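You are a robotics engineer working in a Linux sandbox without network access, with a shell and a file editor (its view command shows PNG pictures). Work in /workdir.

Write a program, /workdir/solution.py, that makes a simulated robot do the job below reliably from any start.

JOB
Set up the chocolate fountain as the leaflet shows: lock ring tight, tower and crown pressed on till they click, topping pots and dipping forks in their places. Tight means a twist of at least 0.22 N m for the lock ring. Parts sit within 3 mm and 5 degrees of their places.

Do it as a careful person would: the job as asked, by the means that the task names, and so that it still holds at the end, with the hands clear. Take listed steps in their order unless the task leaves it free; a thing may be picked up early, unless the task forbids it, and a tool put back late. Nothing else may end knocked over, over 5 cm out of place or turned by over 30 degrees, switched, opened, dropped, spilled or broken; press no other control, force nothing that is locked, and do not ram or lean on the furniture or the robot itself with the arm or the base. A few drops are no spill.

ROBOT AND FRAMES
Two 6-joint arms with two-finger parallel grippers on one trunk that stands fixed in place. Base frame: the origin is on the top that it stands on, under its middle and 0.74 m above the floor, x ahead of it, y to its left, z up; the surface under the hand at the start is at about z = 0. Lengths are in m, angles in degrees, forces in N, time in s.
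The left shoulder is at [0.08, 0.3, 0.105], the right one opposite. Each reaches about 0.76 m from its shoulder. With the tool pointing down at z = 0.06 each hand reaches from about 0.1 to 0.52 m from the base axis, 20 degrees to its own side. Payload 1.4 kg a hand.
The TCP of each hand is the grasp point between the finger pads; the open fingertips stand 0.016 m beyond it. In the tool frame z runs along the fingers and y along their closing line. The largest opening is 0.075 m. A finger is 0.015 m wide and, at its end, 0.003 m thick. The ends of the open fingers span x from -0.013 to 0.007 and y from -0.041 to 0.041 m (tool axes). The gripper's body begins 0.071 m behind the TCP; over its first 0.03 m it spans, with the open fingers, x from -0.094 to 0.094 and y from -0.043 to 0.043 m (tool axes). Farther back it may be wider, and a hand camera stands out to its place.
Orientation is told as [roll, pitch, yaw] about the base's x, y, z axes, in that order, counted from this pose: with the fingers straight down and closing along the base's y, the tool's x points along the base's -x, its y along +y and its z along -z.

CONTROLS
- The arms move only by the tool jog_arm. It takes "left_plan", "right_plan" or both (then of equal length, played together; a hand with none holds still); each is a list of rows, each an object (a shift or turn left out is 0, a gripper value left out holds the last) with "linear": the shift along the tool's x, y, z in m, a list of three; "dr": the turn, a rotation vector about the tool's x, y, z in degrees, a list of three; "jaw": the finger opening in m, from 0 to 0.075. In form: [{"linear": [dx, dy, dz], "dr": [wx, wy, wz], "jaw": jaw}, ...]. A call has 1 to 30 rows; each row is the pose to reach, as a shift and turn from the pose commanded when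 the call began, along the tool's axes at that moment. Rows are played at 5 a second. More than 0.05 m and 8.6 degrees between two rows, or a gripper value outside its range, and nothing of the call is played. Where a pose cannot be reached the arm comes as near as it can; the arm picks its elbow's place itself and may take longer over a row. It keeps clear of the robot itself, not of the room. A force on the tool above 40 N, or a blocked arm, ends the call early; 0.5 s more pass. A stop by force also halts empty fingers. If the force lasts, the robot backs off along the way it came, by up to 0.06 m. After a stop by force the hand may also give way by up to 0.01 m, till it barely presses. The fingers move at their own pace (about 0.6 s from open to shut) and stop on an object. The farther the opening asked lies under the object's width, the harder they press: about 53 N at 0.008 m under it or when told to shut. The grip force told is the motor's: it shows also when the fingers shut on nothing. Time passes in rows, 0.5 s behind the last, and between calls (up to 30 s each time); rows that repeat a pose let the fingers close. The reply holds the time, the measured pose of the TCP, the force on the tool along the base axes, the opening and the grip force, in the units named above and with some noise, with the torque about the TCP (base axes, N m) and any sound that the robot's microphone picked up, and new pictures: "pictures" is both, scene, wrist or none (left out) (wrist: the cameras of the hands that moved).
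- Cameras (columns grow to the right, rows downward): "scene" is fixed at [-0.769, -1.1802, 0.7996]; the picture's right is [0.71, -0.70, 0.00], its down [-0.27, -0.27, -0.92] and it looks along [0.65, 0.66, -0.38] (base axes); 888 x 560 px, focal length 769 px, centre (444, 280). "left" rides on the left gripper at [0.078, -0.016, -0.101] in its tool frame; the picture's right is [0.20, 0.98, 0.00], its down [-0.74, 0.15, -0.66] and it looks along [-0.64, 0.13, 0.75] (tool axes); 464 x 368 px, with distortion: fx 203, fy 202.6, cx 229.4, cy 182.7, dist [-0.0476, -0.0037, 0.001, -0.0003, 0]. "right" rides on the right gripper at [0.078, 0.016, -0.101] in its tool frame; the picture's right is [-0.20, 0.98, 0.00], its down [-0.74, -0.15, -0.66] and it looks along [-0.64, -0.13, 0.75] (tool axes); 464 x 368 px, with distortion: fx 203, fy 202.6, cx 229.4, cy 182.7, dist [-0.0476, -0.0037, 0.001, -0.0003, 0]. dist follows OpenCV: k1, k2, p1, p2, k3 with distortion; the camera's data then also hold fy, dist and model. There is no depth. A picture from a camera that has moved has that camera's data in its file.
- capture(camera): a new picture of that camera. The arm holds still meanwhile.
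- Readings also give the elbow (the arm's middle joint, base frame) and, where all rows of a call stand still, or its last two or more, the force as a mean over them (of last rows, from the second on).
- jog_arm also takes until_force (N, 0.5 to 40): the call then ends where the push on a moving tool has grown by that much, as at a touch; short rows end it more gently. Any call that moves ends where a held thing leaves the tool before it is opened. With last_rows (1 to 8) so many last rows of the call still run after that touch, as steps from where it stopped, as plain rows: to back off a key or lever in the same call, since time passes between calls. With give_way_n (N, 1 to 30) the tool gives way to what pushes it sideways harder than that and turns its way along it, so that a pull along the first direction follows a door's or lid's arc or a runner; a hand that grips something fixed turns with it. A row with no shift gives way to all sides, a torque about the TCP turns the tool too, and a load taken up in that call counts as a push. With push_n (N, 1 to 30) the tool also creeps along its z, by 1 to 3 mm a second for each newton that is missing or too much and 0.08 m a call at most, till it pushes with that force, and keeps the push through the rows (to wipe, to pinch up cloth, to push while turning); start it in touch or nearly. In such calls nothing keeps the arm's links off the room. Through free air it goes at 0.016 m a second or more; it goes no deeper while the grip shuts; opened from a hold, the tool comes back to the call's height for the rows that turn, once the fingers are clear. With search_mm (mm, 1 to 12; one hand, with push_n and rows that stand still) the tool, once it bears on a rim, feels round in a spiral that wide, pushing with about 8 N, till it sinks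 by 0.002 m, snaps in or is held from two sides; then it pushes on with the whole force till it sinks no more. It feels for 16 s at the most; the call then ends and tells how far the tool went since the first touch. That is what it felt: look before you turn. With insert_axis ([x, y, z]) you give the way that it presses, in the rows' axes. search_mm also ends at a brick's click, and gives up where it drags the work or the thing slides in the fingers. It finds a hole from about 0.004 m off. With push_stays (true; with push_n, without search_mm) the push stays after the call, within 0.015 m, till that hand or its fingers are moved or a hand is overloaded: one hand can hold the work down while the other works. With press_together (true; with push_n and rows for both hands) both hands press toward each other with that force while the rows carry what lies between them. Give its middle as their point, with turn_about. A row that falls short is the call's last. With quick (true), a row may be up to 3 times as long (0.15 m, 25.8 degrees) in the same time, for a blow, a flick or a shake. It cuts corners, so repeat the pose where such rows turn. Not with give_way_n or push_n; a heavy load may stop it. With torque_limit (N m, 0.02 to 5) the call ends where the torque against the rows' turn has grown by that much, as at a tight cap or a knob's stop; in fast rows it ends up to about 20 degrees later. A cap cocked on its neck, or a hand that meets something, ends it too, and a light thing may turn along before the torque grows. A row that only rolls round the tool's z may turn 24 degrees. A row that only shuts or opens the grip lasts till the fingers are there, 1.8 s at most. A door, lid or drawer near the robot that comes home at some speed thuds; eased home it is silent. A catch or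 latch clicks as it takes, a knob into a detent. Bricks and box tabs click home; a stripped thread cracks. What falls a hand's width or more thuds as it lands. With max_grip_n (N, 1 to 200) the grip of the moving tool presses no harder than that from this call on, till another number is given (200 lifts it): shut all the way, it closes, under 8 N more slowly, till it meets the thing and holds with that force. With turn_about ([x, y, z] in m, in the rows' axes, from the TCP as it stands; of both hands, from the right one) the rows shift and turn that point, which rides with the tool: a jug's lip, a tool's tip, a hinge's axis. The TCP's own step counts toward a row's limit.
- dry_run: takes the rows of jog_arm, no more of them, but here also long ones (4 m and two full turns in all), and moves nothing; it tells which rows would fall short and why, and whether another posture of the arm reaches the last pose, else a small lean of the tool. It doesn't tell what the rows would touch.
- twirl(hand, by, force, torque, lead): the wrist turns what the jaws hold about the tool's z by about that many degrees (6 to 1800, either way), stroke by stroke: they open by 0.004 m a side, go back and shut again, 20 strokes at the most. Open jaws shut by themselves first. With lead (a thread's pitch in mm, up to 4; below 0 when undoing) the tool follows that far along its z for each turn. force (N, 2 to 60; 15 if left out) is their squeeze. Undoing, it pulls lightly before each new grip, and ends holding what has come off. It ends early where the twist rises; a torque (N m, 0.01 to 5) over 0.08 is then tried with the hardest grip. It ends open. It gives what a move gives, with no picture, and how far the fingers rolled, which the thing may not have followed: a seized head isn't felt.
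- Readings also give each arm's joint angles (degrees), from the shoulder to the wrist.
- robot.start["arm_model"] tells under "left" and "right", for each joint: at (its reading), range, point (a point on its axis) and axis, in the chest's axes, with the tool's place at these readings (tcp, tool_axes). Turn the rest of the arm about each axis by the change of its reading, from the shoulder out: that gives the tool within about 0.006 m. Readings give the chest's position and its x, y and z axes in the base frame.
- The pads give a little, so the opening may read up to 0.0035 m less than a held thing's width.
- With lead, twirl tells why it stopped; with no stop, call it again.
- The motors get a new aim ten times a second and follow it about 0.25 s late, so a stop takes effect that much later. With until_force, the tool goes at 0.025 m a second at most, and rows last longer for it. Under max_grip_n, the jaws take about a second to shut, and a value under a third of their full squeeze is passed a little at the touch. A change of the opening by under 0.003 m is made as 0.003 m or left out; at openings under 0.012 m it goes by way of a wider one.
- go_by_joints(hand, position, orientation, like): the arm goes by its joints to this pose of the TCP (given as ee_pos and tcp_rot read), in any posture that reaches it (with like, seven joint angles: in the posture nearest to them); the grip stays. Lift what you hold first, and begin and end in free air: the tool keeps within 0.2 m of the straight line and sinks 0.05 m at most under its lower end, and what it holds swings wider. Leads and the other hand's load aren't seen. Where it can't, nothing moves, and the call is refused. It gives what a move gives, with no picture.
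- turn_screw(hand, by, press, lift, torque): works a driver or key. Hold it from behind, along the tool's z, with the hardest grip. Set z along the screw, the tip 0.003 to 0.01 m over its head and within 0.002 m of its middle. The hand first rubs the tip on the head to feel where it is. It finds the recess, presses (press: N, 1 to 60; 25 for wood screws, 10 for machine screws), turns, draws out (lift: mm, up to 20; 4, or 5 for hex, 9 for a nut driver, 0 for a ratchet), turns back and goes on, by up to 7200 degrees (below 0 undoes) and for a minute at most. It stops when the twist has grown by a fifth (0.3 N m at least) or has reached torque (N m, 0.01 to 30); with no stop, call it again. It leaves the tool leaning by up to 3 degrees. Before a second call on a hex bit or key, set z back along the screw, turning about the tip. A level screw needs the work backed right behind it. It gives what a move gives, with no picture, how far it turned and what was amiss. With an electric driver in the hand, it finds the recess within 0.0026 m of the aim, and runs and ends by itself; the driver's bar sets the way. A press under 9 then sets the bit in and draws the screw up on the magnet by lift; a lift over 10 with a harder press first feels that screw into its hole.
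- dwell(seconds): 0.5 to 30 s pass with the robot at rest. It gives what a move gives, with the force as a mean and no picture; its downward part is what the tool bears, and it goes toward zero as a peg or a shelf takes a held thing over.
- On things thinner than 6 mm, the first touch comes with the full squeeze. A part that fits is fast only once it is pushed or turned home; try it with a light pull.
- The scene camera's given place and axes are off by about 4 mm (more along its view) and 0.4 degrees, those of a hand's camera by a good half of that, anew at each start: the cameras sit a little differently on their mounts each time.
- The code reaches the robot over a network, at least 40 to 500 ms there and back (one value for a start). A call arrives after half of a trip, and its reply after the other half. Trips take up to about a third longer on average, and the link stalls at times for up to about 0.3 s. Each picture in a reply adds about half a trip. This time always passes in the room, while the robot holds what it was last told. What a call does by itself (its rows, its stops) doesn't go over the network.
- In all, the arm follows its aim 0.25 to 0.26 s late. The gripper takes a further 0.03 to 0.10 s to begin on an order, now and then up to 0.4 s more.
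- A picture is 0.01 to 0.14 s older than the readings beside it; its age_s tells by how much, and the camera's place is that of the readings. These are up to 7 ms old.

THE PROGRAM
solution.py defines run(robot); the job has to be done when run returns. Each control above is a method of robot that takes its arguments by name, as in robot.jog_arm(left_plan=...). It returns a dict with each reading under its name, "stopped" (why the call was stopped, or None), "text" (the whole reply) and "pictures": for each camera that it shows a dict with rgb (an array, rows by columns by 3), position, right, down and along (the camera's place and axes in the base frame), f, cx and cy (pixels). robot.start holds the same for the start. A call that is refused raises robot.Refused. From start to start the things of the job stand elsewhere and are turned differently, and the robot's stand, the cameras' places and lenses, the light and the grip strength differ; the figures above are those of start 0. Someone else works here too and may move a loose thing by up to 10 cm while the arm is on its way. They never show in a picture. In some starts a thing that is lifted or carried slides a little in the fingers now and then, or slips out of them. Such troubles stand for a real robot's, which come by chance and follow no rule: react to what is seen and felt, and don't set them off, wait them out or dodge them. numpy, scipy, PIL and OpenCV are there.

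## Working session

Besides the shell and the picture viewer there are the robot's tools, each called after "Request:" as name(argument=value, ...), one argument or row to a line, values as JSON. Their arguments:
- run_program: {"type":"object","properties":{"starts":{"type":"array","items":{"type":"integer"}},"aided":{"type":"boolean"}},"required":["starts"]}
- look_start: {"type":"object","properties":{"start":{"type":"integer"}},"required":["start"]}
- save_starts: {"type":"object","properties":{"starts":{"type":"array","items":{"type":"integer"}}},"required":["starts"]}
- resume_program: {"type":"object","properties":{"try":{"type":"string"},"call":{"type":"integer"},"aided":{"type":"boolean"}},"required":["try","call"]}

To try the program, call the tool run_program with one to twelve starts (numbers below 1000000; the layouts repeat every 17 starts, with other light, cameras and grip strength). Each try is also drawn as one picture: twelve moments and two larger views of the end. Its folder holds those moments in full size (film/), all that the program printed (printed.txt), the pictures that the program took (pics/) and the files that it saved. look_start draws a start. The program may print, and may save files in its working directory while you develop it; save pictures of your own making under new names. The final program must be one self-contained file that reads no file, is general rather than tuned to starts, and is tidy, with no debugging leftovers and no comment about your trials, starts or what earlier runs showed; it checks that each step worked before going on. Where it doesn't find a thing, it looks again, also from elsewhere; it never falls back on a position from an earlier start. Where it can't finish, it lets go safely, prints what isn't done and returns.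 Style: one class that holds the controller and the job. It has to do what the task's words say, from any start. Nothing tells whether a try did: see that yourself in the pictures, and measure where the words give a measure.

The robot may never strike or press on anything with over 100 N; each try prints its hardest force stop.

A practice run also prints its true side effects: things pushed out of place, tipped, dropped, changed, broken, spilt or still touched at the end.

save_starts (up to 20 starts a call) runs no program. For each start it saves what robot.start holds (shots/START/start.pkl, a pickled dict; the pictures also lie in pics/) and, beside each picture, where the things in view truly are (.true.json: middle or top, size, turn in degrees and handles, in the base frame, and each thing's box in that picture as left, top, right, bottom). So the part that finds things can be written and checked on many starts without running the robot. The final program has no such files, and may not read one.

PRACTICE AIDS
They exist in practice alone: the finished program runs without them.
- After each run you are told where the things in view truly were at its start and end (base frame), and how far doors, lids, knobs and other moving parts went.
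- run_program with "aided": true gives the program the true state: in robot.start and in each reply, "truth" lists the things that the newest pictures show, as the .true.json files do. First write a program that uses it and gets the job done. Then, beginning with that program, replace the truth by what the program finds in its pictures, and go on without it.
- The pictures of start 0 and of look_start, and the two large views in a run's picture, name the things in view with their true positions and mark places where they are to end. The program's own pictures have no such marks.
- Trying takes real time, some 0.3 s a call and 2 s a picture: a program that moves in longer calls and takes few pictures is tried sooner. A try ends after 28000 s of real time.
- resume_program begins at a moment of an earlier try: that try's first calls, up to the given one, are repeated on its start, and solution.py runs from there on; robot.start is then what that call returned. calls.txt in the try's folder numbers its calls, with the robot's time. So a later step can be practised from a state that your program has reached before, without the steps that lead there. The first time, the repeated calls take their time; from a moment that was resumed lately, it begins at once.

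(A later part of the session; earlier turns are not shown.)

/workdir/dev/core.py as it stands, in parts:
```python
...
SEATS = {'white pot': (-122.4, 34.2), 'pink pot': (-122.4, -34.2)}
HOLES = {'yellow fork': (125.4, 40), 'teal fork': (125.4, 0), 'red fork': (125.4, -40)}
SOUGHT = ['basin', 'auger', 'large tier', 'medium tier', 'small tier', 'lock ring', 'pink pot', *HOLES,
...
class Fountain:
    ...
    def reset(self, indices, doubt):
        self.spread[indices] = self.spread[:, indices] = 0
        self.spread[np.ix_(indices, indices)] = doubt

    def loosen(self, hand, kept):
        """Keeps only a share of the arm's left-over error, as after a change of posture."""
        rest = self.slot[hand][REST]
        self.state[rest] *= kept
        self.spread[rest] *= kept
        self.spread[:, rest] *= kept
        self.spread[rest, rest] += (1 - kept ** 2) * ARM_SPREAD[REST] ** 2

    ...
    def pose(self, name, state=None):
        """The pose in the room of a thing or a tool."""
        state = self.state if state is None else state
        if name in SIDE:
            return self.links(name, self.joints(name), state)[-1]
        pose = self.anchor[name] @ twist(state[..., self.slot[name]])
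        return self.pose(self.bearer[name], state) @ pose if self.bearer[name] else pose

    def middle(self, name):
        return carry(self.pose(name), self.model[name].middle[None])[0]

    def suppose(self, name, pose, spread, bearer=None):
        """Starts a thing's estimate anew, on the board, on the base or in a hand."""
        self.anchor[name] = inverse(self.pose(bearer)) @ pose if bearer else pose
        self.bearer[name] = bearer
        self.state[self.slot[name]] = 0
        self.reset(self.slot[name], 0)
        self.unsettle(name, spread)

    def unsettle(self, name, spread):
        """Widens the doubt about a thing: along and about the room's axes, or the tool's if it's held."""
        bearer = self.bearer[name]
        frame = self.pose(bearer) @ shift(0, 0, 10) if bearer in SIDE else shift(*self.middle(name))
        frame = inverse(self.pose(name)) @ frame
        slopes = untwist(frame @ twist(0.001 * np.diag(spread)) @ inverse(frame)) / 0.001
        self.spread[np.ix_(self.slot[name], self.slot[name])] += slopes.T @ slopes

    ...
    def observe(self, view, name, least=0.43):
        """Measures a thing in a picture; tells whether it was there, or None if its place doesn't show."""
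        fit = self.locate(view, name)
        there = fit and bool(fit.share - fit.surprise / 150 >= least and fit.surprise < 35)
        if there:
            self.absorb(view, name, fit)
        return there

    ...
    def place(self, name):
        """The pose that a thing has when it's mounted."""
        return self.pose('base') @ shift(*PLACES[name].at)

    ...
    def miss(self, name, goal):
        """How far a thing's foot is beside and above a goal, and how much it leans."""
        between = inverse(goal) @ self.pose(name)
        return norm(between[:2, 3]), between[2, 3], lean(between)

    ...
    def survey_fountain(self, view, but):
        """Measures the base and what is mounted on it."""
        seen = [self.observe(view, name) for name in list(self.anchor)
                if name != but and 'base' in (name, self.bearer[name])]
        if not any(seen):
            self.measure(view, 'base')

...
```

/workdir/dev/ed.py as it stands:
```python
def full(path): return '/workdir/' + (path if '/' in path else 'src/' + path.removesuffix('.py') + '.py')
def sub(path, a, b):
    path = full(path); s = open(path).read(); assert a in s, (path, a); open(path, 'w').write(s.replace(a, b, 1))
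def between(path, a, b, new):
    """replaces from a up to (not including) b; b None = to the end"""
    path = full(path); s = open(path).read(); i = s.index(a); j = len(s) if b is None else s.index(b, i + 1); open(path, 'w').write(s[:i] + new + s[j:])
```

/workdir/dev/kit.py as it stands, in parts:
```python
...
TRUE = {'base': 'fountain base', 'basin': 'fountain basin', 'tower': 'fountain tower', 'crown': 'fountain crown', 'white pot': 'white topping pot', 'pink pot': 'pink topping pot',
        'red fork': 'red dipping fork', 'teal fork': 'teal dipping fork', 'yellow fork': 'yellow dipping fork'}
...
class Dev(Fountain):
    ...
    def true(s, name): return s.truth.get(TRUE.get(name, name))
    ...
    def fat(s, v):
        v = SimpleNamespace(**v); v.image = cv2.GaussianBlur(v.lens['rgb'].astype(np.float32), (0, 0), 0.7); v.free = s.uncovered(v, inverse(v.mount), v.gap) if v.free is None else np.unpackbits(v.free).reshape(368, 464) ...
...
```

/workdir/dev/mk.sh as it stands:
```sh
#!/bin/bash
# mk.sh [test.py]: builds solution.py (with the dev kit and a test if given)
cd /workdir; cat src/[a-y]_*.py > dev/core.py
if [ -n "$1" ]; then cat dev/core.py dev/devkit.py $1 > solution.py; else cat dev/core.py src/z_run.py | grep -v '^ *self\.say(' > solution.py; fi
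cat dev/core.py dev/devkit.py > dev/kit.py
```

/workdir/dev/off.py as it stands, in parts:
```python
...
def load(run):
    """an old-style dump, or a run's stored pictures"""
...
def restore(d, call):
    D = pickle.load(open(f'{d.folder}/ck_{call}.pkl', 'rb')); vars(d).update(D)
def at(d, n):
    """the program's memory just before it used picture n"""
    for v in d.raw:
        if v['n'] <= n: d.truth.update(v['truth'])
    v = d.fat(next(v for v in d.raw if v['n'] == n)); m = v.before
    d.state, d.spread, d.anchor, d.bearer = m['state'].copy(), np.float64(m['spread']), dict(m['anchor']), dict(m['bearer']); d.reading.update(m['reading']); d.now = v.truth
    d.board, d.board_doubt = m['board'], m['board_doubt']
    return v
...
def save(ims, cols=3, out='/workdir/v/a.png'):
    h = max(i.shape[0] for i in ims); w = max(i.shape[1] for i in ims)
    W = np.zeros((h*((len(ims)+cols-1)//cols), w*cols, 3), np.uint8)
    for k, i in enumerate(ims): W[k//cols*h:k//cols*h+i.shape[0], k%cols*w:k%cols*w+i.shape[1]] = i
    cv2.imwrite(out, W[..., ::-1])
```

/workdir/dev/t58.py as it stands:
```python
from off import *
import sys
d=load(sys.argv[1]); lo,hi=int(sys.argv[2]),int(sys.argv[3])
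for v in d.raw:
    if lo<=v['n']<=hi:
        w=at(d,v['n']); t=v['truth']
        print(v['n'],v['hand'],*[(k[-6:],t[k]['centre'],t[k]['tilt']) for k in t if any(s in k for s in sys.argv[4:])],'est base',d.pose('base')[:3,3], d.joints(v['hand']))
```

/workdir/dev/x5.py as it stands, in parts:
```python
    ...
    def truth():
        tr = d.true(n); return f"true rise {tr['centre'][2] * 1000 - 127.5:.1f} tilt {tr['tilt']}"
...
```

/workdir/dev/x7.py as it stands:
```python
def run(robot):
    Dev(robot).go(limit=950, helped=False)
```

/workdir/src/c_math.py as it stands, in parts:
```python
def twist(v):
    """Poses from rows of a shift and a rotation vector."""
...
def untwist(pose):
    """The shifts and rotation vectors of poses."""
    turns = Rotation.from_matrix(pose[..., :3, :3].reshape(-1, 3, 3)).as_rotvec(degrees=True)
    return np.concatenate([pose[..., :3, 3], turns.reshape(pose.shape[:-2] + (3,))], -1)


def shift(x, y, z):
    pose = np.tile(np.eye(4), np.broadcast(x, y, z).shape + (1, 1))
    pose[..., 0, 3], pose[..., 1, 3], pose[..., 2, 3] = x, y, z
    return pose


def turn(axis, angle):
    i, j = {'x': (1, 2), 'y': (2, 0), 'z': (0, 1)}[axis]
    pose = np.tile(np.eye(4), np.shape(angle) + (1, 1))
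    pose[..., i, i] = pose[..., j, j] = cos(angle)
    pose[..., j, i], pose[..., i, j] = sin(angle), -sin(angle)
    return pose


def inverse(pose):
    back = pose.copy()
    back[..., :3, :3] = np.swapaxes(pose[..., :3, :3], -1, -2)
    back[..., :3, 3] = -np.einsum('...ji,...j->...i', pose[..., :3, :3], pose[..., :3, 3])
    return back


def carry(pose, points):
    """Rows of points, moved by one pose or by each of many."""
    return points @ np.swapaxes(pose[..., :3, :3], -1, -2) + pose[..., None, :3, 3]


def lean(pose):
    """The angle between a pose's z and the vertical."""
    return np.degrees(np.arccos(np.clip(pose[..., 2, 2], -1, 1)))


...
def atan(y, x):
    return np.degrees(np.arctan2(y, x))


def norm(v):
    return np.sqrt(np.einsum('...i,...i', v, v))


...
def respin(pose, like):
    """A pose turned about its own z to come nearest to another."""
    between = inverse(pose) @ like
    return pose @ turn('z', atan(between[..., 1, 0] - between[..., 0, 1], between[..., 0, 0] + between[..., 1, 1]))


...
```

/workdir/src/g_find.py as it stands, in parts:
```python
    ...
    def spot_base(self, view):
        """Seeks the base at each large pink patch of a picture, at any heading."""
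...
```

```bash
cd /workdir/dev && ./mk.sh dev/x7.py; cat > t62.py <<'E'
from off import *
import sys
d=load('040_start2'); d.quiet=True
for n in (105,106,110,111,115,116,119,120,123,124):
    out=[]
    for sp in ((20,20,0,0,0,6),(35,35,0,0,0,8)):
        v=at(d,n); d.unsettle('base',sp); t0=time.process_time(); ok=d.observe(v,'base',0.47); f=d.fit
        out.append(f'{ok} {f.share:.2f} n{f.count} s{f.surprise:.0f} {d.pose("base")[:2,3]} {time.process_time()-t0:.1f}s')
    v=at(d,n); d.anchor.pop('basin',0); ok=d.spot_base(v)
    print(n,v.hand,*out,ok and d.pose('base')[:2,3],sep=' | ')
E
python t62.py; python t58.py 040_start2 170 182 base | cut -c1-120
```

```text
105 | left | False 0.35 n469 s4 [193.7  20.3] 0.5s | False 0.34 n470 s1 [193.7  20.3] 0.3s | False
106 | right | False 0.19 n419 s3 [193.7  20.3] 0.5s | False 0.12 n409 s1 [193.7  20.3] 0.2s | False
110 | left | False 0.24 n398 s4 [193.6  20.4] 0.4s | False 0.16 n584 s3 [193.6  20.4] 0.3s | False
111 | right | False 0.21 n421 s4 [193.6  20.4] 0.4s | False 0.12 n401 s0 [193.6  20.4] 0.3s | False
115 | left | False 0.28 n373 s4 [193.6  20.4] 0.4s | False 0.28 n380 s2 [193.6  20.4] 0.3s | False
116 | right | False 0.17 n428 s2 [193.6  20.4] 0.4s | False 0.16 n429 s3 [193.6  20.4] 0.2s | False
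119 | left | False 0.13 n397 s10 [193.6  20.4] 0.4s | False 0.14 n407 s4 [193.6  20.4] 0.2s | False
120 | right | False 0.15 n568 s1 [193.6  20.4] 0.4s | False 0.15 n576 s4 [193.6  20.4] 0.3s | False
123 | left | False 0.12 n369 s5 [193.6  20.4] 0.4s | False 0.12 n423 s5 [193.6  20.4] 0.2s | False
124 | right | False 0.18 n548 s10 [193.6  20.4] 0.4s | False 0.15 n540 s8 [193.6  20.4] 0.3s | False
171 left ('n base', [0.14, -0.014, 0.058], 4) est base [193.6  20.4   8. ] [-25.3 -10.1 127.7  55.2  85.9   1.1]
172 right ('n base', [0.14, -0.014, 0.058], 4) est base [193.6  20.4   8. ] [ 39.8 -28.8 139.2  13.8  57.4  30.8]
176 left ('n base', [0.14, -0.014, 0.058], 4) est base [193.5  20.5   8. ] [-28.2 -19.7 138.4  44.3  82.5  -1.5]
177 right ('n base', [0.14, -0.014, 0.058], 4) est base [193.5  20.5   8. ] [ 39.9 -28.8 139.2  13.8  57.4  30.8]
181 left ('n base', [0.14, -0.014, 0.058], 4) est base [193.5  20.5   8. ] [-28.  -12.5 133.7  47.8  82.   -1.3]
182 right ('n base', [0.14, -0.014, 0.058], 4) est base [193.5  20.5   8. ] [ 39.9 -28.8 139.2  13.8  57.4  30.8]
```

```bash
cd /workdir && for i in 0 1 3 4 5 6 7; do echo -n "$i: "; awk '/INSTALL|CK prepare/{n=substr($1,2)+0; printf "%s %d%s; ", $3, n-p, d; p=n; d=""} /DROP /{d=d"D"} /FORGET/{d=d"f"} /NO ROUTE/{d=d"r"}' runs/040_start$i/dev.txt; echo; done; f(){ echo "== $1"; sed 's/  */ /g' runs/040_start$1/dev.txt | awk -v a=$2 -v b=$3 '{n=substr($1,2)+0; if(n>=a&&n<=b)print}' | grep -v " CK \| align \|stroke\|creep" | sed 's/lean //; s/\[ /[/g' | cut -c1-140; }; f 6 399 600; f 7 126 255
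```

```text
0: prepare 86; basin 27; lock 76; auger 131Df; tower 124Df; large 34; medium 32; small 60Df; crown 31; yellow 60Df; teal 186Dffffffffffffff; red 41; 
1: prepare 82; basin 23; lock 101Df; auger 59Df; tower 72f; large 63Df; medium 32; small 35; crown 36; yellow 181Dffffffffffffff; teal 35; red 192Dffffffffffffff; 
3: prepare 86; basin 23; lock 103Df; auger 56Df; tower 49; large 73Df; medium 38; small 32; crown 35; yellow 36; teal 163Dffff; red 85Dff; 
4: prepare 82; basin 26; lock 102Df; auger 59Df; tower 99f; large 62Df; medium 32; small 33; crown 32; yellow 30; teal 60Df; red 269Dffffffffff; 
5: prepare 84; basin 46f; lock 75; auger 54Df; tower 81Df; large 38; medium 59Df; small 32; crown 33; yellow 35; teal 56Df; red 193Dffffffffffffff; 
6: prepare 81; basin 26; lock 78; auger 202Dffffffffffffff; tower 71Df; large 31; medium 31; small 30; crown 176fffffDf; yellow 60Df; teal 63Df; red 32; 
7: prepare 86; basin 27; lock 137Dff; auger 61Df; tower 63f; large 32; medium 32; small 54Df; crown 41; yellow 178Dffffffffffffff; teal 61Df; red 33; 
== 6
[399] DROP tower 0 [174.3 -176.3 63.6] 93.8 true [169 -179 64] 94
[401] FORGET tower [176.5 -175.6 65.6] 93.8 true [172 -186 29] 95
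[414] SEARCH tower 64/34 9s 
[414] fetch tower False ('right', 17, 85, 41)
[422] gap 39.6 41 [0.5 0.3 0.2 -0. 0.3 0.1]
[432] sink 100 [3.5 94. 1.1] [-0.9, 0.1, -1.3] [-0.3 -2.4 249. ] 1.1 true [-1 -1 249] 1
[438] sink 1 [0.4 0.8 0.7] [-0.2, 0.1, 0.7] [-0.2 -0.1 155.8] 0.7 true [-1 0 156] 0
[442] released [0.79, 0.79]
[450] gap 30.3 31 [-0.2 -0.2 -0.3 0.5 0.1 0.2]
[453] !! jog_arm None {'heard': 'snap'}
[453] pressed 24 thudsnap [-2.7, 4.6, 21.4] [6.5 -2. 7. 1. 1.3 -0.1]
[458] released [0.62, 0.62]
[458] INSTALL tower True [0. 0. 155.] 0.0 true [0 0 155] 0
[458] fetch large tier False ('left', 21, 30, 47.2)
[467] gap 46.2 47.2 [-1.3 0.5 0.5 -0.1 -0.5 0.2]
[472] post right -0.8 [50.9 -31.3 119.5 36.2 75.4 29.6]
[482] sink 53 [2.6 50.7 1.3] [0.0, -0.3, -0.5] [-1.5 1.8 178.2] 1.3 true [-1 2 179] 1
[489] released [0.72, 0.21]
[489] INSTALL large tier True [0. 0. 127.5] 0.0 true [0 0 128] 0
[489] fetch medium tier False ('right', 11, 40, 42.2)
[497] gap 41.8 42.2 [-1.5 0. -0.3 0. -0.5 -0.3]
[502] post left -0.8 [-1.5 -44.2 109.8 68.3 51.3 -3.6]
[512] sink 48 [1.7 43.9 1. ] [1.9, 4.0, 0.6] [-0.6 -1.4 202.4] 1.0 true [-1 0 203] 1
[520] released [0.53, 0.25]
[520] INSTALL medium tier True [0. 0. 158.5] 0.0 true [0 -1 159] 0
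[520] fetch small tier False ('left', 23, 40, 37.4)
[532] gap 37.0 37.4 [-0.6 0.5 -0.5 -0.3 -0.2 -0.4]
[537] post right -0.9 [50.5 -23.5 108.8 51.3 90.5 56. ]
[546] hook [1.5 12.1 1.5] [1.2, -0.2, 0.5] [-0.7 1.1 201.6] 1.4 true [-1 1 203] 1
[550] released [0.64, 0.65]
[550] INSTALL small tier True [-0. 0. 189.5] 0.0 true [0 1 190] 0
[550] fetch crown False ('left', 23, 35, 49)
[561] FORGET crown [202.3 47.7 18.7] 0.1 true [205 51 19] 0
[574] SEARCH crown 92/17 2s 
[574] fetch crown False ('left', 23, 35, 49)
[584] FORGET crown [203.1 54.2 18.7] 0.2 true [205 55 19] 0
[599] SEARCH crown 77/19 1s 
[599] fetch crown False ('left', 23, 35, 49)
== 7
[126] DROP lock ring 5 [293.3 98.9 105.9] 8.8 true [292 100 108] 9
[127] !! jog_arm None {'heard': 'thud'}
[128] FORGET lock ring [292.6 97.1 105.9] 8.9 true [292 98 19] 0
[142] SEARCH lock ring 90/22 1s 
[142] fetch lock ring False ('left', -8, 0, 46.8)
[151] gap 44.7 46.8 [0.5 0.1 -1.5 -0.1 0.3 0.1]
[154] !! jog_arm stopped in row 9 (left hand): the held thing left the tool; the commanded pose is now the measured one {'heard': 'thud', 's
[154] FORGET lock ring [136.6 9.7 144.7] 2.6 true [156 44 19] 0
[168] SEARCH lock ring 92/18 2s 
[168] fetch lock ring False ('left', 20, 15, 46.8)
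[178] gap 45.8 46.8 [0.8 0.6 -0.3 0.1 0.1 -0.3]
[192] sink 7 [0.7 6.1 0.3] [-3.9, 1.5, -2.4] [0.4 -0.5 98.1] 0.3 true [0 0 98] 0
[196] released [0.67, 0.67]
[242] !! jog_arm stopped in row 8 (left hand): the torque grew by the amount asked; the commanded pose is now the measured one {'stopped in 
[250] INSTALL lock ring True [-0. 0. 92.] 0.0 true [0 0 92] 0
[250] fetch auger False ('right', 24, 30, 12.8)
```

```bash
cd /workdir && sed 's/  */ /g' runs/040_start6/dev.txt | awk '{n=substr($1,2)+0; if(n>=550&&n<=700)print}' | grep -v " CK " | sed 's/lean //; s/\[ /[/g' | cut -c1-140; cd dev; python t58.py 040_start6 550 660 crown auger | cut -c1-110
```

```text
[550] released [0.64, 0.65]
[550] INSTALL small tier True [-0. 0. 189.5] 0.0 true [0 1 190] 0
[550] fetch crown False ('left', 23, 35, 49)
[561] FORGET crown [202.3 47.7 18.7] 0.1 true [205 51 19] 0
[574] SEARCH crown 92/17 2s 
[574] fetch crown False ('left', 23, 35, 49)
[584] FORGET crown [203.1 54.2 18.7] 0.2 true [205 55 19] 0
[599] SEARCH crown 77/19 1s 
[599] fetch crown False ('left', 23, 35, 49)
[609] FORGET crown [203.7 58.5 18.8] 0.4 true [204 62 19] 0
[623] SEARCH crown 90/18 1s 
[623] fetch crown False ('left', 23, 35, 49)
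[633] FORGET crown [202.9 64.8 19.2] 0.2 true [204 62 19] 0
[646] SEARCH crown 79/20 1s 
[646] fetch crown False ('left', 23, 35, 49)
[656] FORGET crown [202.8 64.9 19. ] 0.3 true [204 61 19] 0
[669] SEARCH crown 83/18 1s 
[669] fetch crown False ('left', 23, 35, 49)
[679] gap 48.5 49 [4.9 -3.5 1.9 0.8 0.7 0.1]
[681] DROP crown 0 [199.3 61.2 59.6] 1.0 true [201 58 59] 1
[683] FORGET crown [199.2 60.9 61.5] 0.8 true [200 58 19] 0
[697] SEARCH crown 77/18 2s 
[697] fetch crown False ('left', 23, 35, 49)
550 left ('auger', [0.399, 0.094, 0.02], 90) (' crown', [0.429, 0.123, 0.019], 0) est base [221.1  82.5   8. ]
553 left ('auger', [0.399, 0.094, 0.02], 90) (' crown', [0.429, 0.123, 0.019], 0) est base [221.2  82.5   8. ]
557 left ('auger', [0.399, 0.094, 0.02], 90) (' crown', [0.429, 0.123, 0.019], 0) est base [221.1  82.3   8. ]
562 left ('auger', [0.4, 0.102, 0.02], 90) (' crown', [0.431, 0.131, 0.019], 0) est base [221.1  82.3   8. ] [
564 left ('auger', [0.4, 0.102, 0.02], 90) (' crown', [0.431, 0.131, 0.019], 0) est base [221.1  82.3   8. ] [
566 left ('auger', [0.4, 0.102, 0.02], 90) (' crown', [0.431, 0.131, 0.019], 0) est base [221.1  82.3   8. ] [
568 left ('auger', [0.4, 0.102, 0.02], 90) (' crown', [0.431, 0.131, 0.019], 0) est base [221.1  82.3   8. ] [
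570 left ('auger', [0.4, 0.102, 0.02], 90) (' crown', [0.431, 0.131, 0.019], 0) est base [221.1  82.3   8. ] [
572 left ('auger', [0.4, 0.102, 0.02], 90) (' crown', [0.431, 0.131, 0.019], 0) est base [221.1  82.3   8. ] [
574 left ('auger', [0.4, 0.102, 0.02], 90) (' crown', [0.431, 0.131, 0.019], 0) est base [221.1  82.3   8. ] [
576 left ('auger', [0.4, 0.102, 0.02], 90) (' crown', [0.431, 0.131, 0.019], 0) est base [221.1  82.3   8. ] [
580 left ('auger', [0.4, 0.102, 0.02], 90) (' crown', [0.431, 0.131, 0.019], 0) est base [221.3  82.3   8. ] [
585 left ('auger', [0.4, 0.108, 0.02], 90) (' crown', [0.431, 0.135, 0.019], 0) est base [221.3  82.4   8. ] [
587 left ('auger', [0.4, 0.108, 0.02], 90) (' crown', [0.431, 0.135, 0.019], 0) est base [221.3  82.4   8. ] [
589 left ('auger', [0.4, 0.108, 0.02], 90) (' crown', [0.431, 0.135, 0.019], 0) est base [221.3  82.4   8. ] [
591 left ('auger', [0.4, 0.108, 0.02], 90) (' crown', [0.431, 0.135, 0.019], 0) est base [221.3  82.4   8. ] [
594 left ('auger', [0.4, 0.108, 0.02], 90) (' crown', [0.431, 0.135, 0.019], 0) est base [221.3  82.4   8. ] [
597 left ('auger', [0.4, 0.108, 0.02], 90) (' crown', [0.431, 0.135, 0.019], 0) est base [221.3  82.4   8. ] [
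599 left ('auger', [0.4, 0.108, 0.02], 90) (' crown', [0.431, 0.135, 0.019], 0) est base [221.3  82.4   8. ] [
601 left ('auger', [0.4, 0.108, 0.02], 90) (' crown', [0.431, 0.135, 0.019], 0) est base [221.3  82.4   8. ] [
605 left ('auger', [0.4, 0.108, 0.02], 90) (' crown', [0.431, 0.135, 0.019], 0) est base [221.4  82.5   8. ] [
610 left ('auger', [0.397, 0.11, 0.02], 90) (' crown', [0.43, 0.142, 0.019], 0) est base [221.4  82.5   8. ] [
612 left ('auger', [0.397, 0.11, 0.02], 90) (' crown', [0.43, 0.142, 0.019], 0) est base [221.4  82.5   8. ] [
614 left ('auger', [0.397, 0.11, 0.02], 90) (' crown', [0.43, 0.142, 0.019], 0) est base [221.4  82.5   8. ] [
616 left ('auger', [0.397, 0.11, 0.02], 90) (' crown', [0.43, 0.142, 0.019], 0) est base [221.4  82.5   8. ] [
618 left ('auger', [0.397, 0.11, 0.02], 90) (' crown', [0.43, 0.142, 0.019], 0) est base [221.4  82.5   8. ] [
621 left ('auger', [0.397, 0.11, 0.02], 90) (' crown', [0.43, 0.142, 0.019], 0) est base [221.4  82.5   8. ] [
623 left ('auger', [0.397, 0.11, 0.02], 90) (' crown', [0.43, 0.142, 0.019], 0) est base [221.4  82.5   8. ] [
625 left ('auger', [0.397, 0.11, 0.02], 90) (' crown', [0.43, 0.142, 0.019], 0) est base [221.4  82.5   8. ] [
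629 left ('auger', [0.397, 0.11, 0.02], 90) (' crown', [0.43, 0.142, 0.019], 0) est base [221.5  82.6   8. ] [
634 left ('auger', [0.398, 0.107, 0.019], 90) (' crown', [0.43, 0.142, 0.019], 0) est base [221.5  82.6   8. ]
636 left ('auger', [0.398, 0.107, 0.019], 90) (' crown', [0.43, 0.142, 0.019], 0) est base [221.5  82.6   8. ]
638 left ('auger', [0.398, 0.107, 0.019], 90) (' crown', [0.43, 0.142, 0.019], 0) est base [221.5  82.6   8. ]
640 left ('auger', [0.398, 0.107, 0.019], 90) (' crown', [0.43, 0.142, 0.019], 0) est base [221.5  82.6   8. ]
642 left ('auger', [0.398, 0.107, 0.019], 90) (' crown', [0.43, 0.142, 0.019], 0) est base [221.5  82.6   8. ]
644 left ('auger', [0.398, 0.107, 0.019], 90) (' crown', [0.43, 0.142, 0.019], 0) est base [221.5  82.6   8. ]
646 left ('auger', [0.398, 0.107, 0.019], 90) (' crown', [0.43, 0.142, 0.019], 0) est base [221.5  82.6   8. ]
648 left ('auger', [0.398, 0.107, 0.019], 90) (' crown', [0.43, 0.142, 0.019], 0) est base [221.5  82.6   8. ]
652 left ('auger', [0.398, 0.107, 0.019], 90) (' crown', [0.43, 0.142, 0.019], 0) est base [221.6  82.6   8. ]
657 left ('auger', [0.399, 0.102, 0.02], 90) (' crown', [0.43, 0.141, 0.019], 0) est base [221.6  82.6   8. ] 
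659 left ('auger', [0.399, 0.102, 0.02], 90) (' crown', [0.43, 0.141, 0.019], 0) est base [221.6  82.6   8. ] 
```

```bash
cd /workdir/dev && cat t31.py; python t31.py $(cd ../runs; ls -d 037_* 040_*) 2>&1 | cut -c1-200
```

```text
from off import *
import sys
for run in sys.argv[1:]:
    d=load(run); T={}
    for v in d.raw: T.update(v['truth'])
    b=T['fountain base']; B=shift(*(1000*np.array(b['centre'])*[1,1,0]))@turn('z',b['yaw']); out=[]
    for n in [*HOLES,*SEATS]:
        t=T[TRUE[n]]; p=carry(inverse(B),1000*np.array([t['centre']]))[0]-(*PLACES[n].at[:2],0)
        out.append(f"{n[:2]} {p} {norm(p[:2]):.1f} t{t['tilt']}")
    print(run[-7:],*out,sep=' | ')
print(T[TRUE['yellow fork']]); print(d.first['truth'][0]); print([ (t['name'],t['tilt']) for t in d.first['truth'] if 'fork' in t['name']])
start80 | ye [-1.4 -2.  74. ] 2.4 t2 | te [-2.4 -1.  74. ] 2.6 t2 | re [-3.4 -1.  74. ] 3.5 t4 | wh [-0.6 -0.2 34. ] 0.6 t0 | pi [-0.6  0.2 34. ] 0.6 t0
start81 | ye [-1.5  3.6 74. ] 3.8 t3 | te [-1.   3.3 74. ] 3.5 t2 | re [ 0.6  2.3 74. ] 2.4 t0 | wh [-0.4 -0.9 34. ] 0.9 t0 | pi [ 0.2 -0.6 34. ] 0.6 t0
start82 | ye [-1.2 -0.  74. ] 1.2 t0 | te [-2.9 -1.5 74. ] 3.3 t3 | re [-1.9 -1.3 74. ] 2.3 t3 | wh [-0.2 -0.9 34. ] 1.0 t0 | pi [ 1.2 -1.  34. ] 1.5 t0
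start83 | ye [-2.4  1.8 74. ] 3.0 t3 | te [-0.9  0.5 74. ] 1.1 t0 | re [-1.9  1.8 74. ] 2.7 t2 | wh [-0.5  0.  34. ] 0.5 t0 | pi [-0.7 -0.5 34. ] 0.8 t0
start84 | ye [ 0.3 -1.7 74. ] 1.7 t3 | te [ 1.5  0.6 74. ] 1.6 t2 | re [-0.2  0.8 74. ] 0.9 t0 | wh [-0.   0.8 34. ] 0.8 t0 | pi [-0.6  0.2 34. ] 0.7 t0
start85 | ye [-1.8 -2.7 74. ] 3.3 t2 | te [-2.4 -3.3 74. ] 4.0 t3 | re [ 1.2  0.4 74. ] 1.2 t3 | wh [ 0.3  0.4 34. ] 0.5 t0 | pi [-0.   0.4 34. ] 0.4 t0
start86 | ye [ 2.3  0.8 74. ] 2.4 t3 | te [-1.9  1.1 74. ] 2.2 t3 | re [-2.7  0.3 74. ] 2.7 t3 | wh [ 0.4 -0.5 34. ] 0.7 t0 | pi [ 0.7  1.4 34. ] 1.6 t0
start87 | ye [-3.9 -1.5 73. ] 4.2 t5 | te [-3.2 -2.1 74. ] 3.9 t4 | re [-3.4 -1.6 74. ] 3.8 t4 | wh [-0.  -1.6 34. ] 1.6 t0 | pi [ 0.4 -1.1 34. ] 1.2 t0
start88 | ye [ 1.3 -1.6 74. ] 2.0 t3 | te [ 0.7 -1.6 74. ] 1.8 t2 | re [-3.   1.2 74. ] 3.2 t3 | wh [ 0.1  0.6 34. ] 0.6 t0 | pi [-0.5 -0.1 34. ] 0.5 t0
start89 | ye [-2.4 -2.  74. ] 3.1 t3 | te [-2.4 -1.  74. ] 2.6 t3 | re [-1.4  0.  74. ] 1.4 t1 | wh [ 0.4  0.8 34. ] 0.9 t0 | pi [ 0.4  0.2 34. ] 0.4 t0
start90 | ye [-1.4 -1.  74. ] 1.7 t0 | te [-2.4 -1.  74. ] 2.6 t2 | re [-2.4 -2.  74. ] 3.1 t3 | wh [ 0.4  0.8 34. ] 0.9 t0 | pi [-0.6  0.2 34. ] 0.6 t0
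start91 | ye [-2.4 -1.  74. ] 2.6 t3 | te [-0.4 -1.  74. ] 1.1 t0 | re [-2.4  2.  74. ] 3.1 t2 | wh [ 0.4  0.8 34. ] 0.9 t0 | pi [ 0.4  0.2 34. ] 0.4 t0
_start0 | ye [-1.8 -2.7 74. ] 3.3 t3 | te [ 36.3 297.   14. ] 299.2 t90 | re [-2.2 -2.6 74. ] 3.4 t2 | wh [-359.2  144.2   22. ] 387.1 t17 | pi [-220.1  207.5   24. ] 302.5 t0
_start1 | ye [  55.8 -295.8   14. ] 301.0 t90 | te [-2.6  1.7 74. ] 3.1 t3 | re [ 214.2 -133.    10. ] 252.2 t94 | wh [201.7 324.8  24. ] 382.3 t0 | pi [296.  353.4  24. ] 461.0 t0
_start2 | ye [313.1 165.6  14. ] 354.2 t90 | te [-57.3  45.9  26. ] 73.4 t93 | re [-19.6  62.8  71. ] 65.8 t3 | wh [-248.   326.4   24. ] 409.9 t0 | pi [-128.1  403.    24. ] 422.9 t0
_start3 | ye [-0.8  2.4 74. ] 2.5 t4 | te [ 1.7 -1.6 74. ] 2.3 t2 | re [-0.   2.4 74. ] 2.4 t4 | wh [ 497.  -216.2   24. ] 542.0 t0 | pi [ 390.4 -246.6   22. ] 461.7 t16
_start4 | ye [-2.4 -1.  74. ] 2.6 t2 | te [-1.4  2.  74. ] 2.4 t3 | re [-2.4  3.  74. ] 3.8 t4 | wh [-223.6  113.8   24. ] 250.9 t0 | pi [-134.6  288.2   21. ] 318.1 t14
_start5 | ye [ 1.6  2.  74. ] 2.6 t4 | te [-1.4  2.  74. ] 2.4 t3 | re [231.6 216.   14. ] 316.7 t90 | wh [-213.6  145.8   24. ] 258.6 t0 | pi [-179.6  333.2   16. ] 378.5 t0
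_start6 | ye [-2.4  0.  74. ] 2.4 t3 | te [-2.4 -1.  74. ] 2.6 t3 | re [-1.4 -2.  74. ] 2.4 t2 | wh [-268.6  131.8   24. ] 299.2 t0 | pi [-214.6  290.2   21. ] 360.9 t13
_start7 | ye [ 261.9 -120.9   14. ] 288.5 t90 | te [-2.8 -1.6 74. ] 3.3 t3 | re [-3.2 -1.5 74. ] 3.5 t3 | wh [-79.1 406.8  24. ] 414.4 t0 | pi [ 22.9 419.8  24. ] 420.4 t0
{'name': 'yellow dipping fork', 'centre': [0.329, -0.334, 0.014], 'size': [0.012, 0.012, 0.105], 'yaw': -162.0, 'tilt': 90, 'foot_top_z': [0.005, 0.023]}
{'name': 'fountain base', 'centre': [0.212, 0.044, 0.06], 'size': [0.32, 0.144, 0.103], 'yaw': -61.0, 'tilt': 0, 'foot_top_z': [0.008, 0.111]}
[('red dipping fork', 0), ('teal dipping fork', 0), ('yellow dipping fork', 0), ('fork holder', 0)]
```

```bash
cd /workdir/dev && cat > t63.py <<'E'
import re,glob,numpy as np
from scipy.optimize import least_squares
from off import *
rows=[]
for folder in sorted(glob.glob('/workdir/runs/03[4-7]_*')+glob.glob('/workdir/runs/040_*')):
    try: d=load(folder.split('/')[-1])
    except Exception: continue
    T={}
    for v in d.raw: T.update(v['truth'])
    cks=sorted(int(f.split('ck_')[1][:-4]) for f in glob.glob(folder+'/ck_*.pkl'))
    if not cks: continue
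    restore(d,cks[-1]); b=T['fountain base']; yaw=atan(d.pose('base')[1,0],d.pose('base')[0,0])
    B=shift(*(1000*np.array(b['centre'])*[1,1,0]))@turn('z',b['yaw']+np.clip((yaw-b['yaw']+180)%360-180,-.5,.5)*0)
    for n in HOLES:
        t=T[TRUE[n]]; p=carry(inverse(B),1000*np.array([t['centre']]))[0]-(*HOLES[n],0)
        if norm(p[:2])<6 and n in d.anchor:
            P=inverse(d.place(n))@d.pose(n); m=carry(P,d.model[n].middle[None])[0]
            rows.append((*p[:2],t['tilt'],HOLES[n][1],*m[:2],lean(P),*P[:2,3],*(32*P[:2,2]+P[:2,3])))
R=np.array(rows); np.save('/workdir/dev/out/forks.npy',R); print(len(R))
L=R[R[:,2]>=1]
f=lambda p: np.hypot(L[:,0]-p[0],L[:,1]-p[1]-p[2]*L[:,3]/40)-p[3]-0.35*L[:,2]
r=least_squares(f,[0,0,0,1.5]); print('true fit',r.x.round(2).tolist(),r.fun.std())
f=lambda p: np.hypot(L[:,4]-p[0],L[:,5]-p[1]-p[2]*L[:,3]/40)-p[3]-0.35*L[:,2]
r=least_squares(f,[0,0,0,1.5]); print('est fit',r.x.round(2).tolist(),r.fun.std())
print('tilt counts',np.bincount(R[:,2].astype(int)),'est-true lean',(R[:,6]-R[:,2]).mean(),(R[:,6]-R[:,2]).std(),'est-true xy',(R[:,4:6]-R[:,:2]).mean(0),(R[:,4:6]-R[:,:2]).std(0))
for t in range(6):
    S=R[R[:,2]==t]
    if len(S): print(t,len(S),'true |m|',np.hypot(S[:,0],S[:,1]).mean().round(2),'est |m|',np.hypot(S[:,4],S[:,5]).mean().round(2),'est lean',S[:,6].mean().round(1),S[:,6].std().round(1))
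E
python t63.py
```

```text
107
true fit [-0.61, 0.0, -0.06, 1.51] 0.4588595291145695
est fit [-0.56, -0.59, 0.4, 0.71] 0.8205876419968389
tilt counts [16  1 26 42 13  8  0  1] est-true lean -0.7309586884357 1.5214024162777902 est-true xy [0.8 0.3] [1.  1.1]
0 16 true |m| 1.33 est |m| 0.99 est lean 0.5 0.3
1 1 true |m| 1.4 est |m| 0.85 est lean 2.0 0.0
2 26 true |m| 2.61 est |m| 1.82 est lean 1.8 0.8
3 42 true |m| 2.8 est |m| 1.87 est lean 2.2 1.2
4 13 true |m| 3.09 est |m| 1.31 est lean 2.0 1.7
5 8 true |m| 3.44 est |m| 1.54 est lean 2.1 2.2
```

```bash
cd /workdir && for d in runs/036_* runs/037_* runs/040_*; do echo -n "$(basename $d | sed 's/_start/-/') "; grep upright $d/dev.txt | sed 's/  */ /g' | awk '{for(i=1;i<=NF;i++) if($i=="lean") l=$(i+1); t=$NF; if(t=="(old)") t=$(NF-1)"o"; printf "%s %s/%s  ", substr($3,1,1), l, t}'; echo; done
```

```text
036-68 
036-69 
036-70 
036-71 
036-72 
036-73 
036-74 
036-75 
036-76 
036-77 
036-78 
036-79 
037-80 y 4.1/2  y 2.8/3  t 2.3/3  r 3.6/4  y 1.7/2  t 2.2/2  r 3.4/4  y 2.9/2  t 2.3/2  r 1.6/4  
037-81 y 2.7/3  t 1.6/2  r 0.1/0  y 3.8/3  t 1.7/2  r 0.2/0  y 3.6/3  t 1.6/2  r 0.3/0  
037-82 y 0.4/1  t 3.2/3  r 4.1/4  r 3.5/3  y 0.8/0  t 2.2/3  r 3.5/3  y 0.8/0  t 3.4/3  r 3.5/3  
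037-83 y 2.9/3  t 0.2/0  r 2.0/2  y 3.3/3  t 0.6/0  r 2.1/2  y 3.0/3  t 0.4/0  r 2.0/2  
037-84 y 2.4/5  t 1.7/2  r 2.0/1  y 3.5/3  t 2.5/2  r 0.6/0  y 3.1/3  t 2.3/2  r 0.6/0  
037-85 y 4.6/4  y 3.5/2  t 3.6/4  r 2.8/3  y 1.8/2  t 4.3/4  t 2.9/3  r 2.7/3  y 3.0/2  t 2.8/3  r 2.7/3  
037-86 y 2.9/3  t 4.3/4  t 1.7/3  r 2.5/3  y 3.4/3  t 2.5/3  r 2.3/3  y 3.7/3  t 2.3/3  r 2.1/3  
037-87 y 4.7/4  y 2.9/4  t 5.0/5  t 4.3/4  t 1.3/4  r 4.1/4  r 3.8/4  y 2.8/5  t 4.1/4  r 3.5/4  y 3.1/5  t 4.0/4  r 3.7/4  
037-88 y 2.8/3  t 0.7/2  r 3.2/3  y 2.9/3  t 0.9/2  r 3.2/3  y 4.4/3  y 4.8/5  y 3.3/3  t 1.9/2  r 2.2/3  
037-89 y 2.4/3  t 3.2/3  r 1.6/1  y 2.5/3  t 3.7/3  r 1.8/1  y 2.9/3  t 3.8/3  r 2.0/1  
037-90 y 4.1/2  y 2.0/2  t 2.0/2  r 3.9/3  y 0.6/0  t 1.9/2  r 3.3/3  y 0.6/0  t 1.7/2  r 3.1/3  
037-91 y 2.8/3  t 0.5/0  r 4.2/3  r 2.4/2  y 2.2/3  t 0.5/0  r 1.9/2  y 2.4/3  t 0.5/0  r 2.0/2  
040-0 y 3.3/3  r 2.7/2  
040-1 t 2.7/3  
040-2 r 2.6/3  
040-3 y 3.5/4  t 4.3/3  t 2.5/2  r 3.8/4  
040-4 y 1.9/2  t 2.8/3  r 3.6/4  
040-5 y 3.5/4  t 3.1/3  
040-6 y 2.5/3  t 2.5/3  r 2.6/2  
040-7 t 3.5/3  r 2.6/3  
```

```bash
cd /workdir/dev && python - <<'E'
from ed import *
sub('b_shapes', "HOLES = {'yellow fork': (125.4, 40), 'teal fork': (125.4, 0), 'red fork': (125.4, -40)}", "HOLES = {'yellow fork': (124.8, 40), 'teal fork': (124.8, 0), 'red fork': (124.8, -40)}")
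E
./mk.sh dev/x7.py; cat > t64.py <<'E'
from off import *
import sys,glob
def pivot(d,name,spread,z):
    d.suppose(name,respin(d.place(name),d.pose(name)),np.zeros(6),'base')
    S=untwist(shift(0,0,z)@twist(0.001*np.diag(spread))@shift(0,0,-z))/0.001; d.reset(d.slot[name],S.T@S)
V={'old':((1.5,1.5,.5,3,3,2),52.5),'p16':((.6,.6,.5,3,3,2),16),'p16t':((.3,.3,.5,3,3,2),16),'p12':((.6,.6,.5,4,4,2),12)}
rows=[]
for run in sys.argv[2:]:
    d=load(run); d.quiet=True; d.say=lambda *a:0; N={v['n']:v for v in d.raw}
    for l in open(d.folder+'/dev.txt'):
        if ' upright ' not in l: continue
        n=int(l.split(']')[0][1:]); name=' '.join(l.split()[2:4]); row=[]
        for key,(sp,z) in V.items():
            v1=at(d,n-1); v2=d.fat(N[n]); pivot(d,name,sp,z); ok=[]
            for v in (v1,v2):
                if v is v2: d.loosen(v.hand,1.0)
                d.survey_fountain(v,name); ok.append(d.observe(v,name,0.36))
            s=d.slot[name]; row+=[d.miss(name,d.place(name))[2],np.sqrt(np.linalg.eigvalsh(d.spread[np.ix_(s[3:5],s[3:5])])[-1])]
        d.truth.update(v2.truth); rows.append([d.true(name)['tilt'],sum(map(bool,ok)),*row,int(run.split('start')[1]),n])
np.save(sys.argv[1],rows)
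E
python t64.py /workdir/dev/out/u1.npy 037_start8{0,1,2,3,4,5} 040_start{0,1,3} & python t64.py /workdir/dev/out/u2.npy 037_start{86,87,88,89,90,91} 040_start{4,5,6,7}; wait; python - <<'E'
import numpy as np
np.set_printoptions(precision=1,suppress=True,linewidth=200)
R=np.vstack([np.load('/workdir/dev/out/u1.npy'),np.load('/workdir/dev/out/u2.npy')]); L=R[R[:,0]>=2]
for i,k in enumerate(['old','p16','p16t','p12']):
    e=L[:,2+2*i]-L[:,0]; print(k,e.mean().round(2),e.std().round(2),[ (t,R[R[:,0]==t,2+2*i].mean().round(1),R[R[:,0]==t,2+2*i].std().round(1)) for t in range(6)].__repr__().replace('np.float64',''))
print(R[R[:,0]>=4])
E
```

```text
Still running in the background as job /tmp/bash_jobs.1000/0f9f6193a4a1 (pid 13516).
```

```bash
cat /tmp/bash_jobs.1000/0f9f6193a4a1/stdout /tmp/bash_jobs.1000/0f9f6193a4a1/stderr
```

```text
old -0.01 0.8 [(0, (0.5), (0.2)), (1, (1.5), (0.6)), (2, (2.2), (0.8)), (3, (3.1), (0.6)), (4, (3.7), (0.8)), (5, (3.4), (1.2))]
p16 -0.01 0.69 [(0, (0.5), (0.3)), (1, (1.1), (0.9)), (2, (2.3), (0.4)), (3, (3.0), (0.7)), (4, (3.7), (0.7)), (5, (4.0), (0.7))]
p16t 0.09 0.63 [(0, (0.5), (0.3)), (1, (1.0), (1.1)), (2, (2.4), (0.4)), (3, (3.1), (0.7)), (4, (3.8), (0.3)), (5, (4.0), (0.8))]
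p12 -0.03 0.82 [(0, (0.5), (0.3)), (1, (1.0), (0.9)), (2, (2.3), (0.4)), (3, (3.0), (0.9)), (4, (3.7), (0.3)), (5, (3.5), (1.1))]
[[  4.    2.    3.6   0.5   3.6   0.4   3.6   0.4   3.6   0.4  80.  684. ]
 [  4.    2.    3.3   0.5   0.8   1.8   3.5   0.4   3.3   0.4  80.  690. ]
 [  4.    2.    1.4   2.8   3.6   0.4   3.6   0.4   3.4   0.4  80.  696. ]
 [  4.    2.    4.1   0.5   4.2   0.4   4.2   0.4   4.2   0.4  82.  580. ]
 [  5.    1.    2.1   2.1   3.    1.3   3.    1.2   3.4   1.3  84.  790. ]
 [  4.    2.    4.4   0.5   3.9   0.5   3.7   0.4   3.6   0.4  85.  540. ]
 [  4.    2.    3.6   0.5   3.7   0.4   3.8   0.4   3.7   0.4  85.  608. ]
 [  4.    2.    4.2   0.8   3.9   0.4   3.9   0.3   3.7   0.4  85.  650. ]
 [  4.    2.    3.5   0.5   3.6   0.4   3.6   0.4   3.5   0.4   3.  531. ]
 [  4.    2.    3.9   0.5   3.6   0.4   3.3   0.4   3.3   0.4   3.  779. ]
 [  4.    2.    4.4   0.4   4.5   0.4   4.6   0.3   4.4   0.4  86.  606. ]
 [  4.    2.    4.5   0.6   4.    0.4   4.1   0.4   4.    0.4  87.  534. ]
 [  4.    2.    5.2   0.6   4.4   0.5   4.3   0.4   4.3   0.5  87.  567. ]
 [  5.    2.    5.    0.6   4.8   0.5   4.9   0.4   4.8   0.5  87.  600. ]
 [  4.    2.    4.3   0.8   4.3   0.5   4.4   0.4   4.2   0.5  87.  631. ]
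 [  4.    2.    3.4   0.6   3.6   0.5   3.7   0.4   3.5   0.5  87.  666. ]
 [  4.    2.    2.    0.6   3.3   0.4   4.4   0.3   4.2   0.4  87.  703. ]
 [  4.    2.    3.8   0.6   3.7   0.5   3.7   0.4   3.6   0.4  87.  740. ]
 [  5.    1.    2.4   3.    3.6   0.7   3.7   0.6   2.1   2.4  87.  742. ]
 [  4.    2.    4.1   1.2   3.6   0.6   3.6   0.4   3.5   0.5  87.  744. ]
 [  4.    2.    3.4   0.6   3.6   0.4   3.7   0.4   3.5   0.4  87.  746. ]
 [  5.    1.    2.7   2.7   3.6   0.7   3.6   0.6   2.4   2.4  87.  748. ]
 [  4.    2.    4.    1.2   3.5   0.6   3.5   0.5   3.4   0.5  87.  750. ]
 [  4.    2.    3.6   0.6   3.7   0.5   3.6   0.4   3.6   0.4  87.  752. ]
 [  5.    2.    4.8   0.4   4.9   0.3   5.    0.3   4.8   0.3  88.  695. ]
 [  4.    2.    4.    2.9   3.7   0.5   3.6   0.4   3.6   0.5   4.  886. ]
 [  4.    2.    3.4   0.6   3.9   0.5   4.1   0.4   3.7   0.5   5.  537. ]]
```

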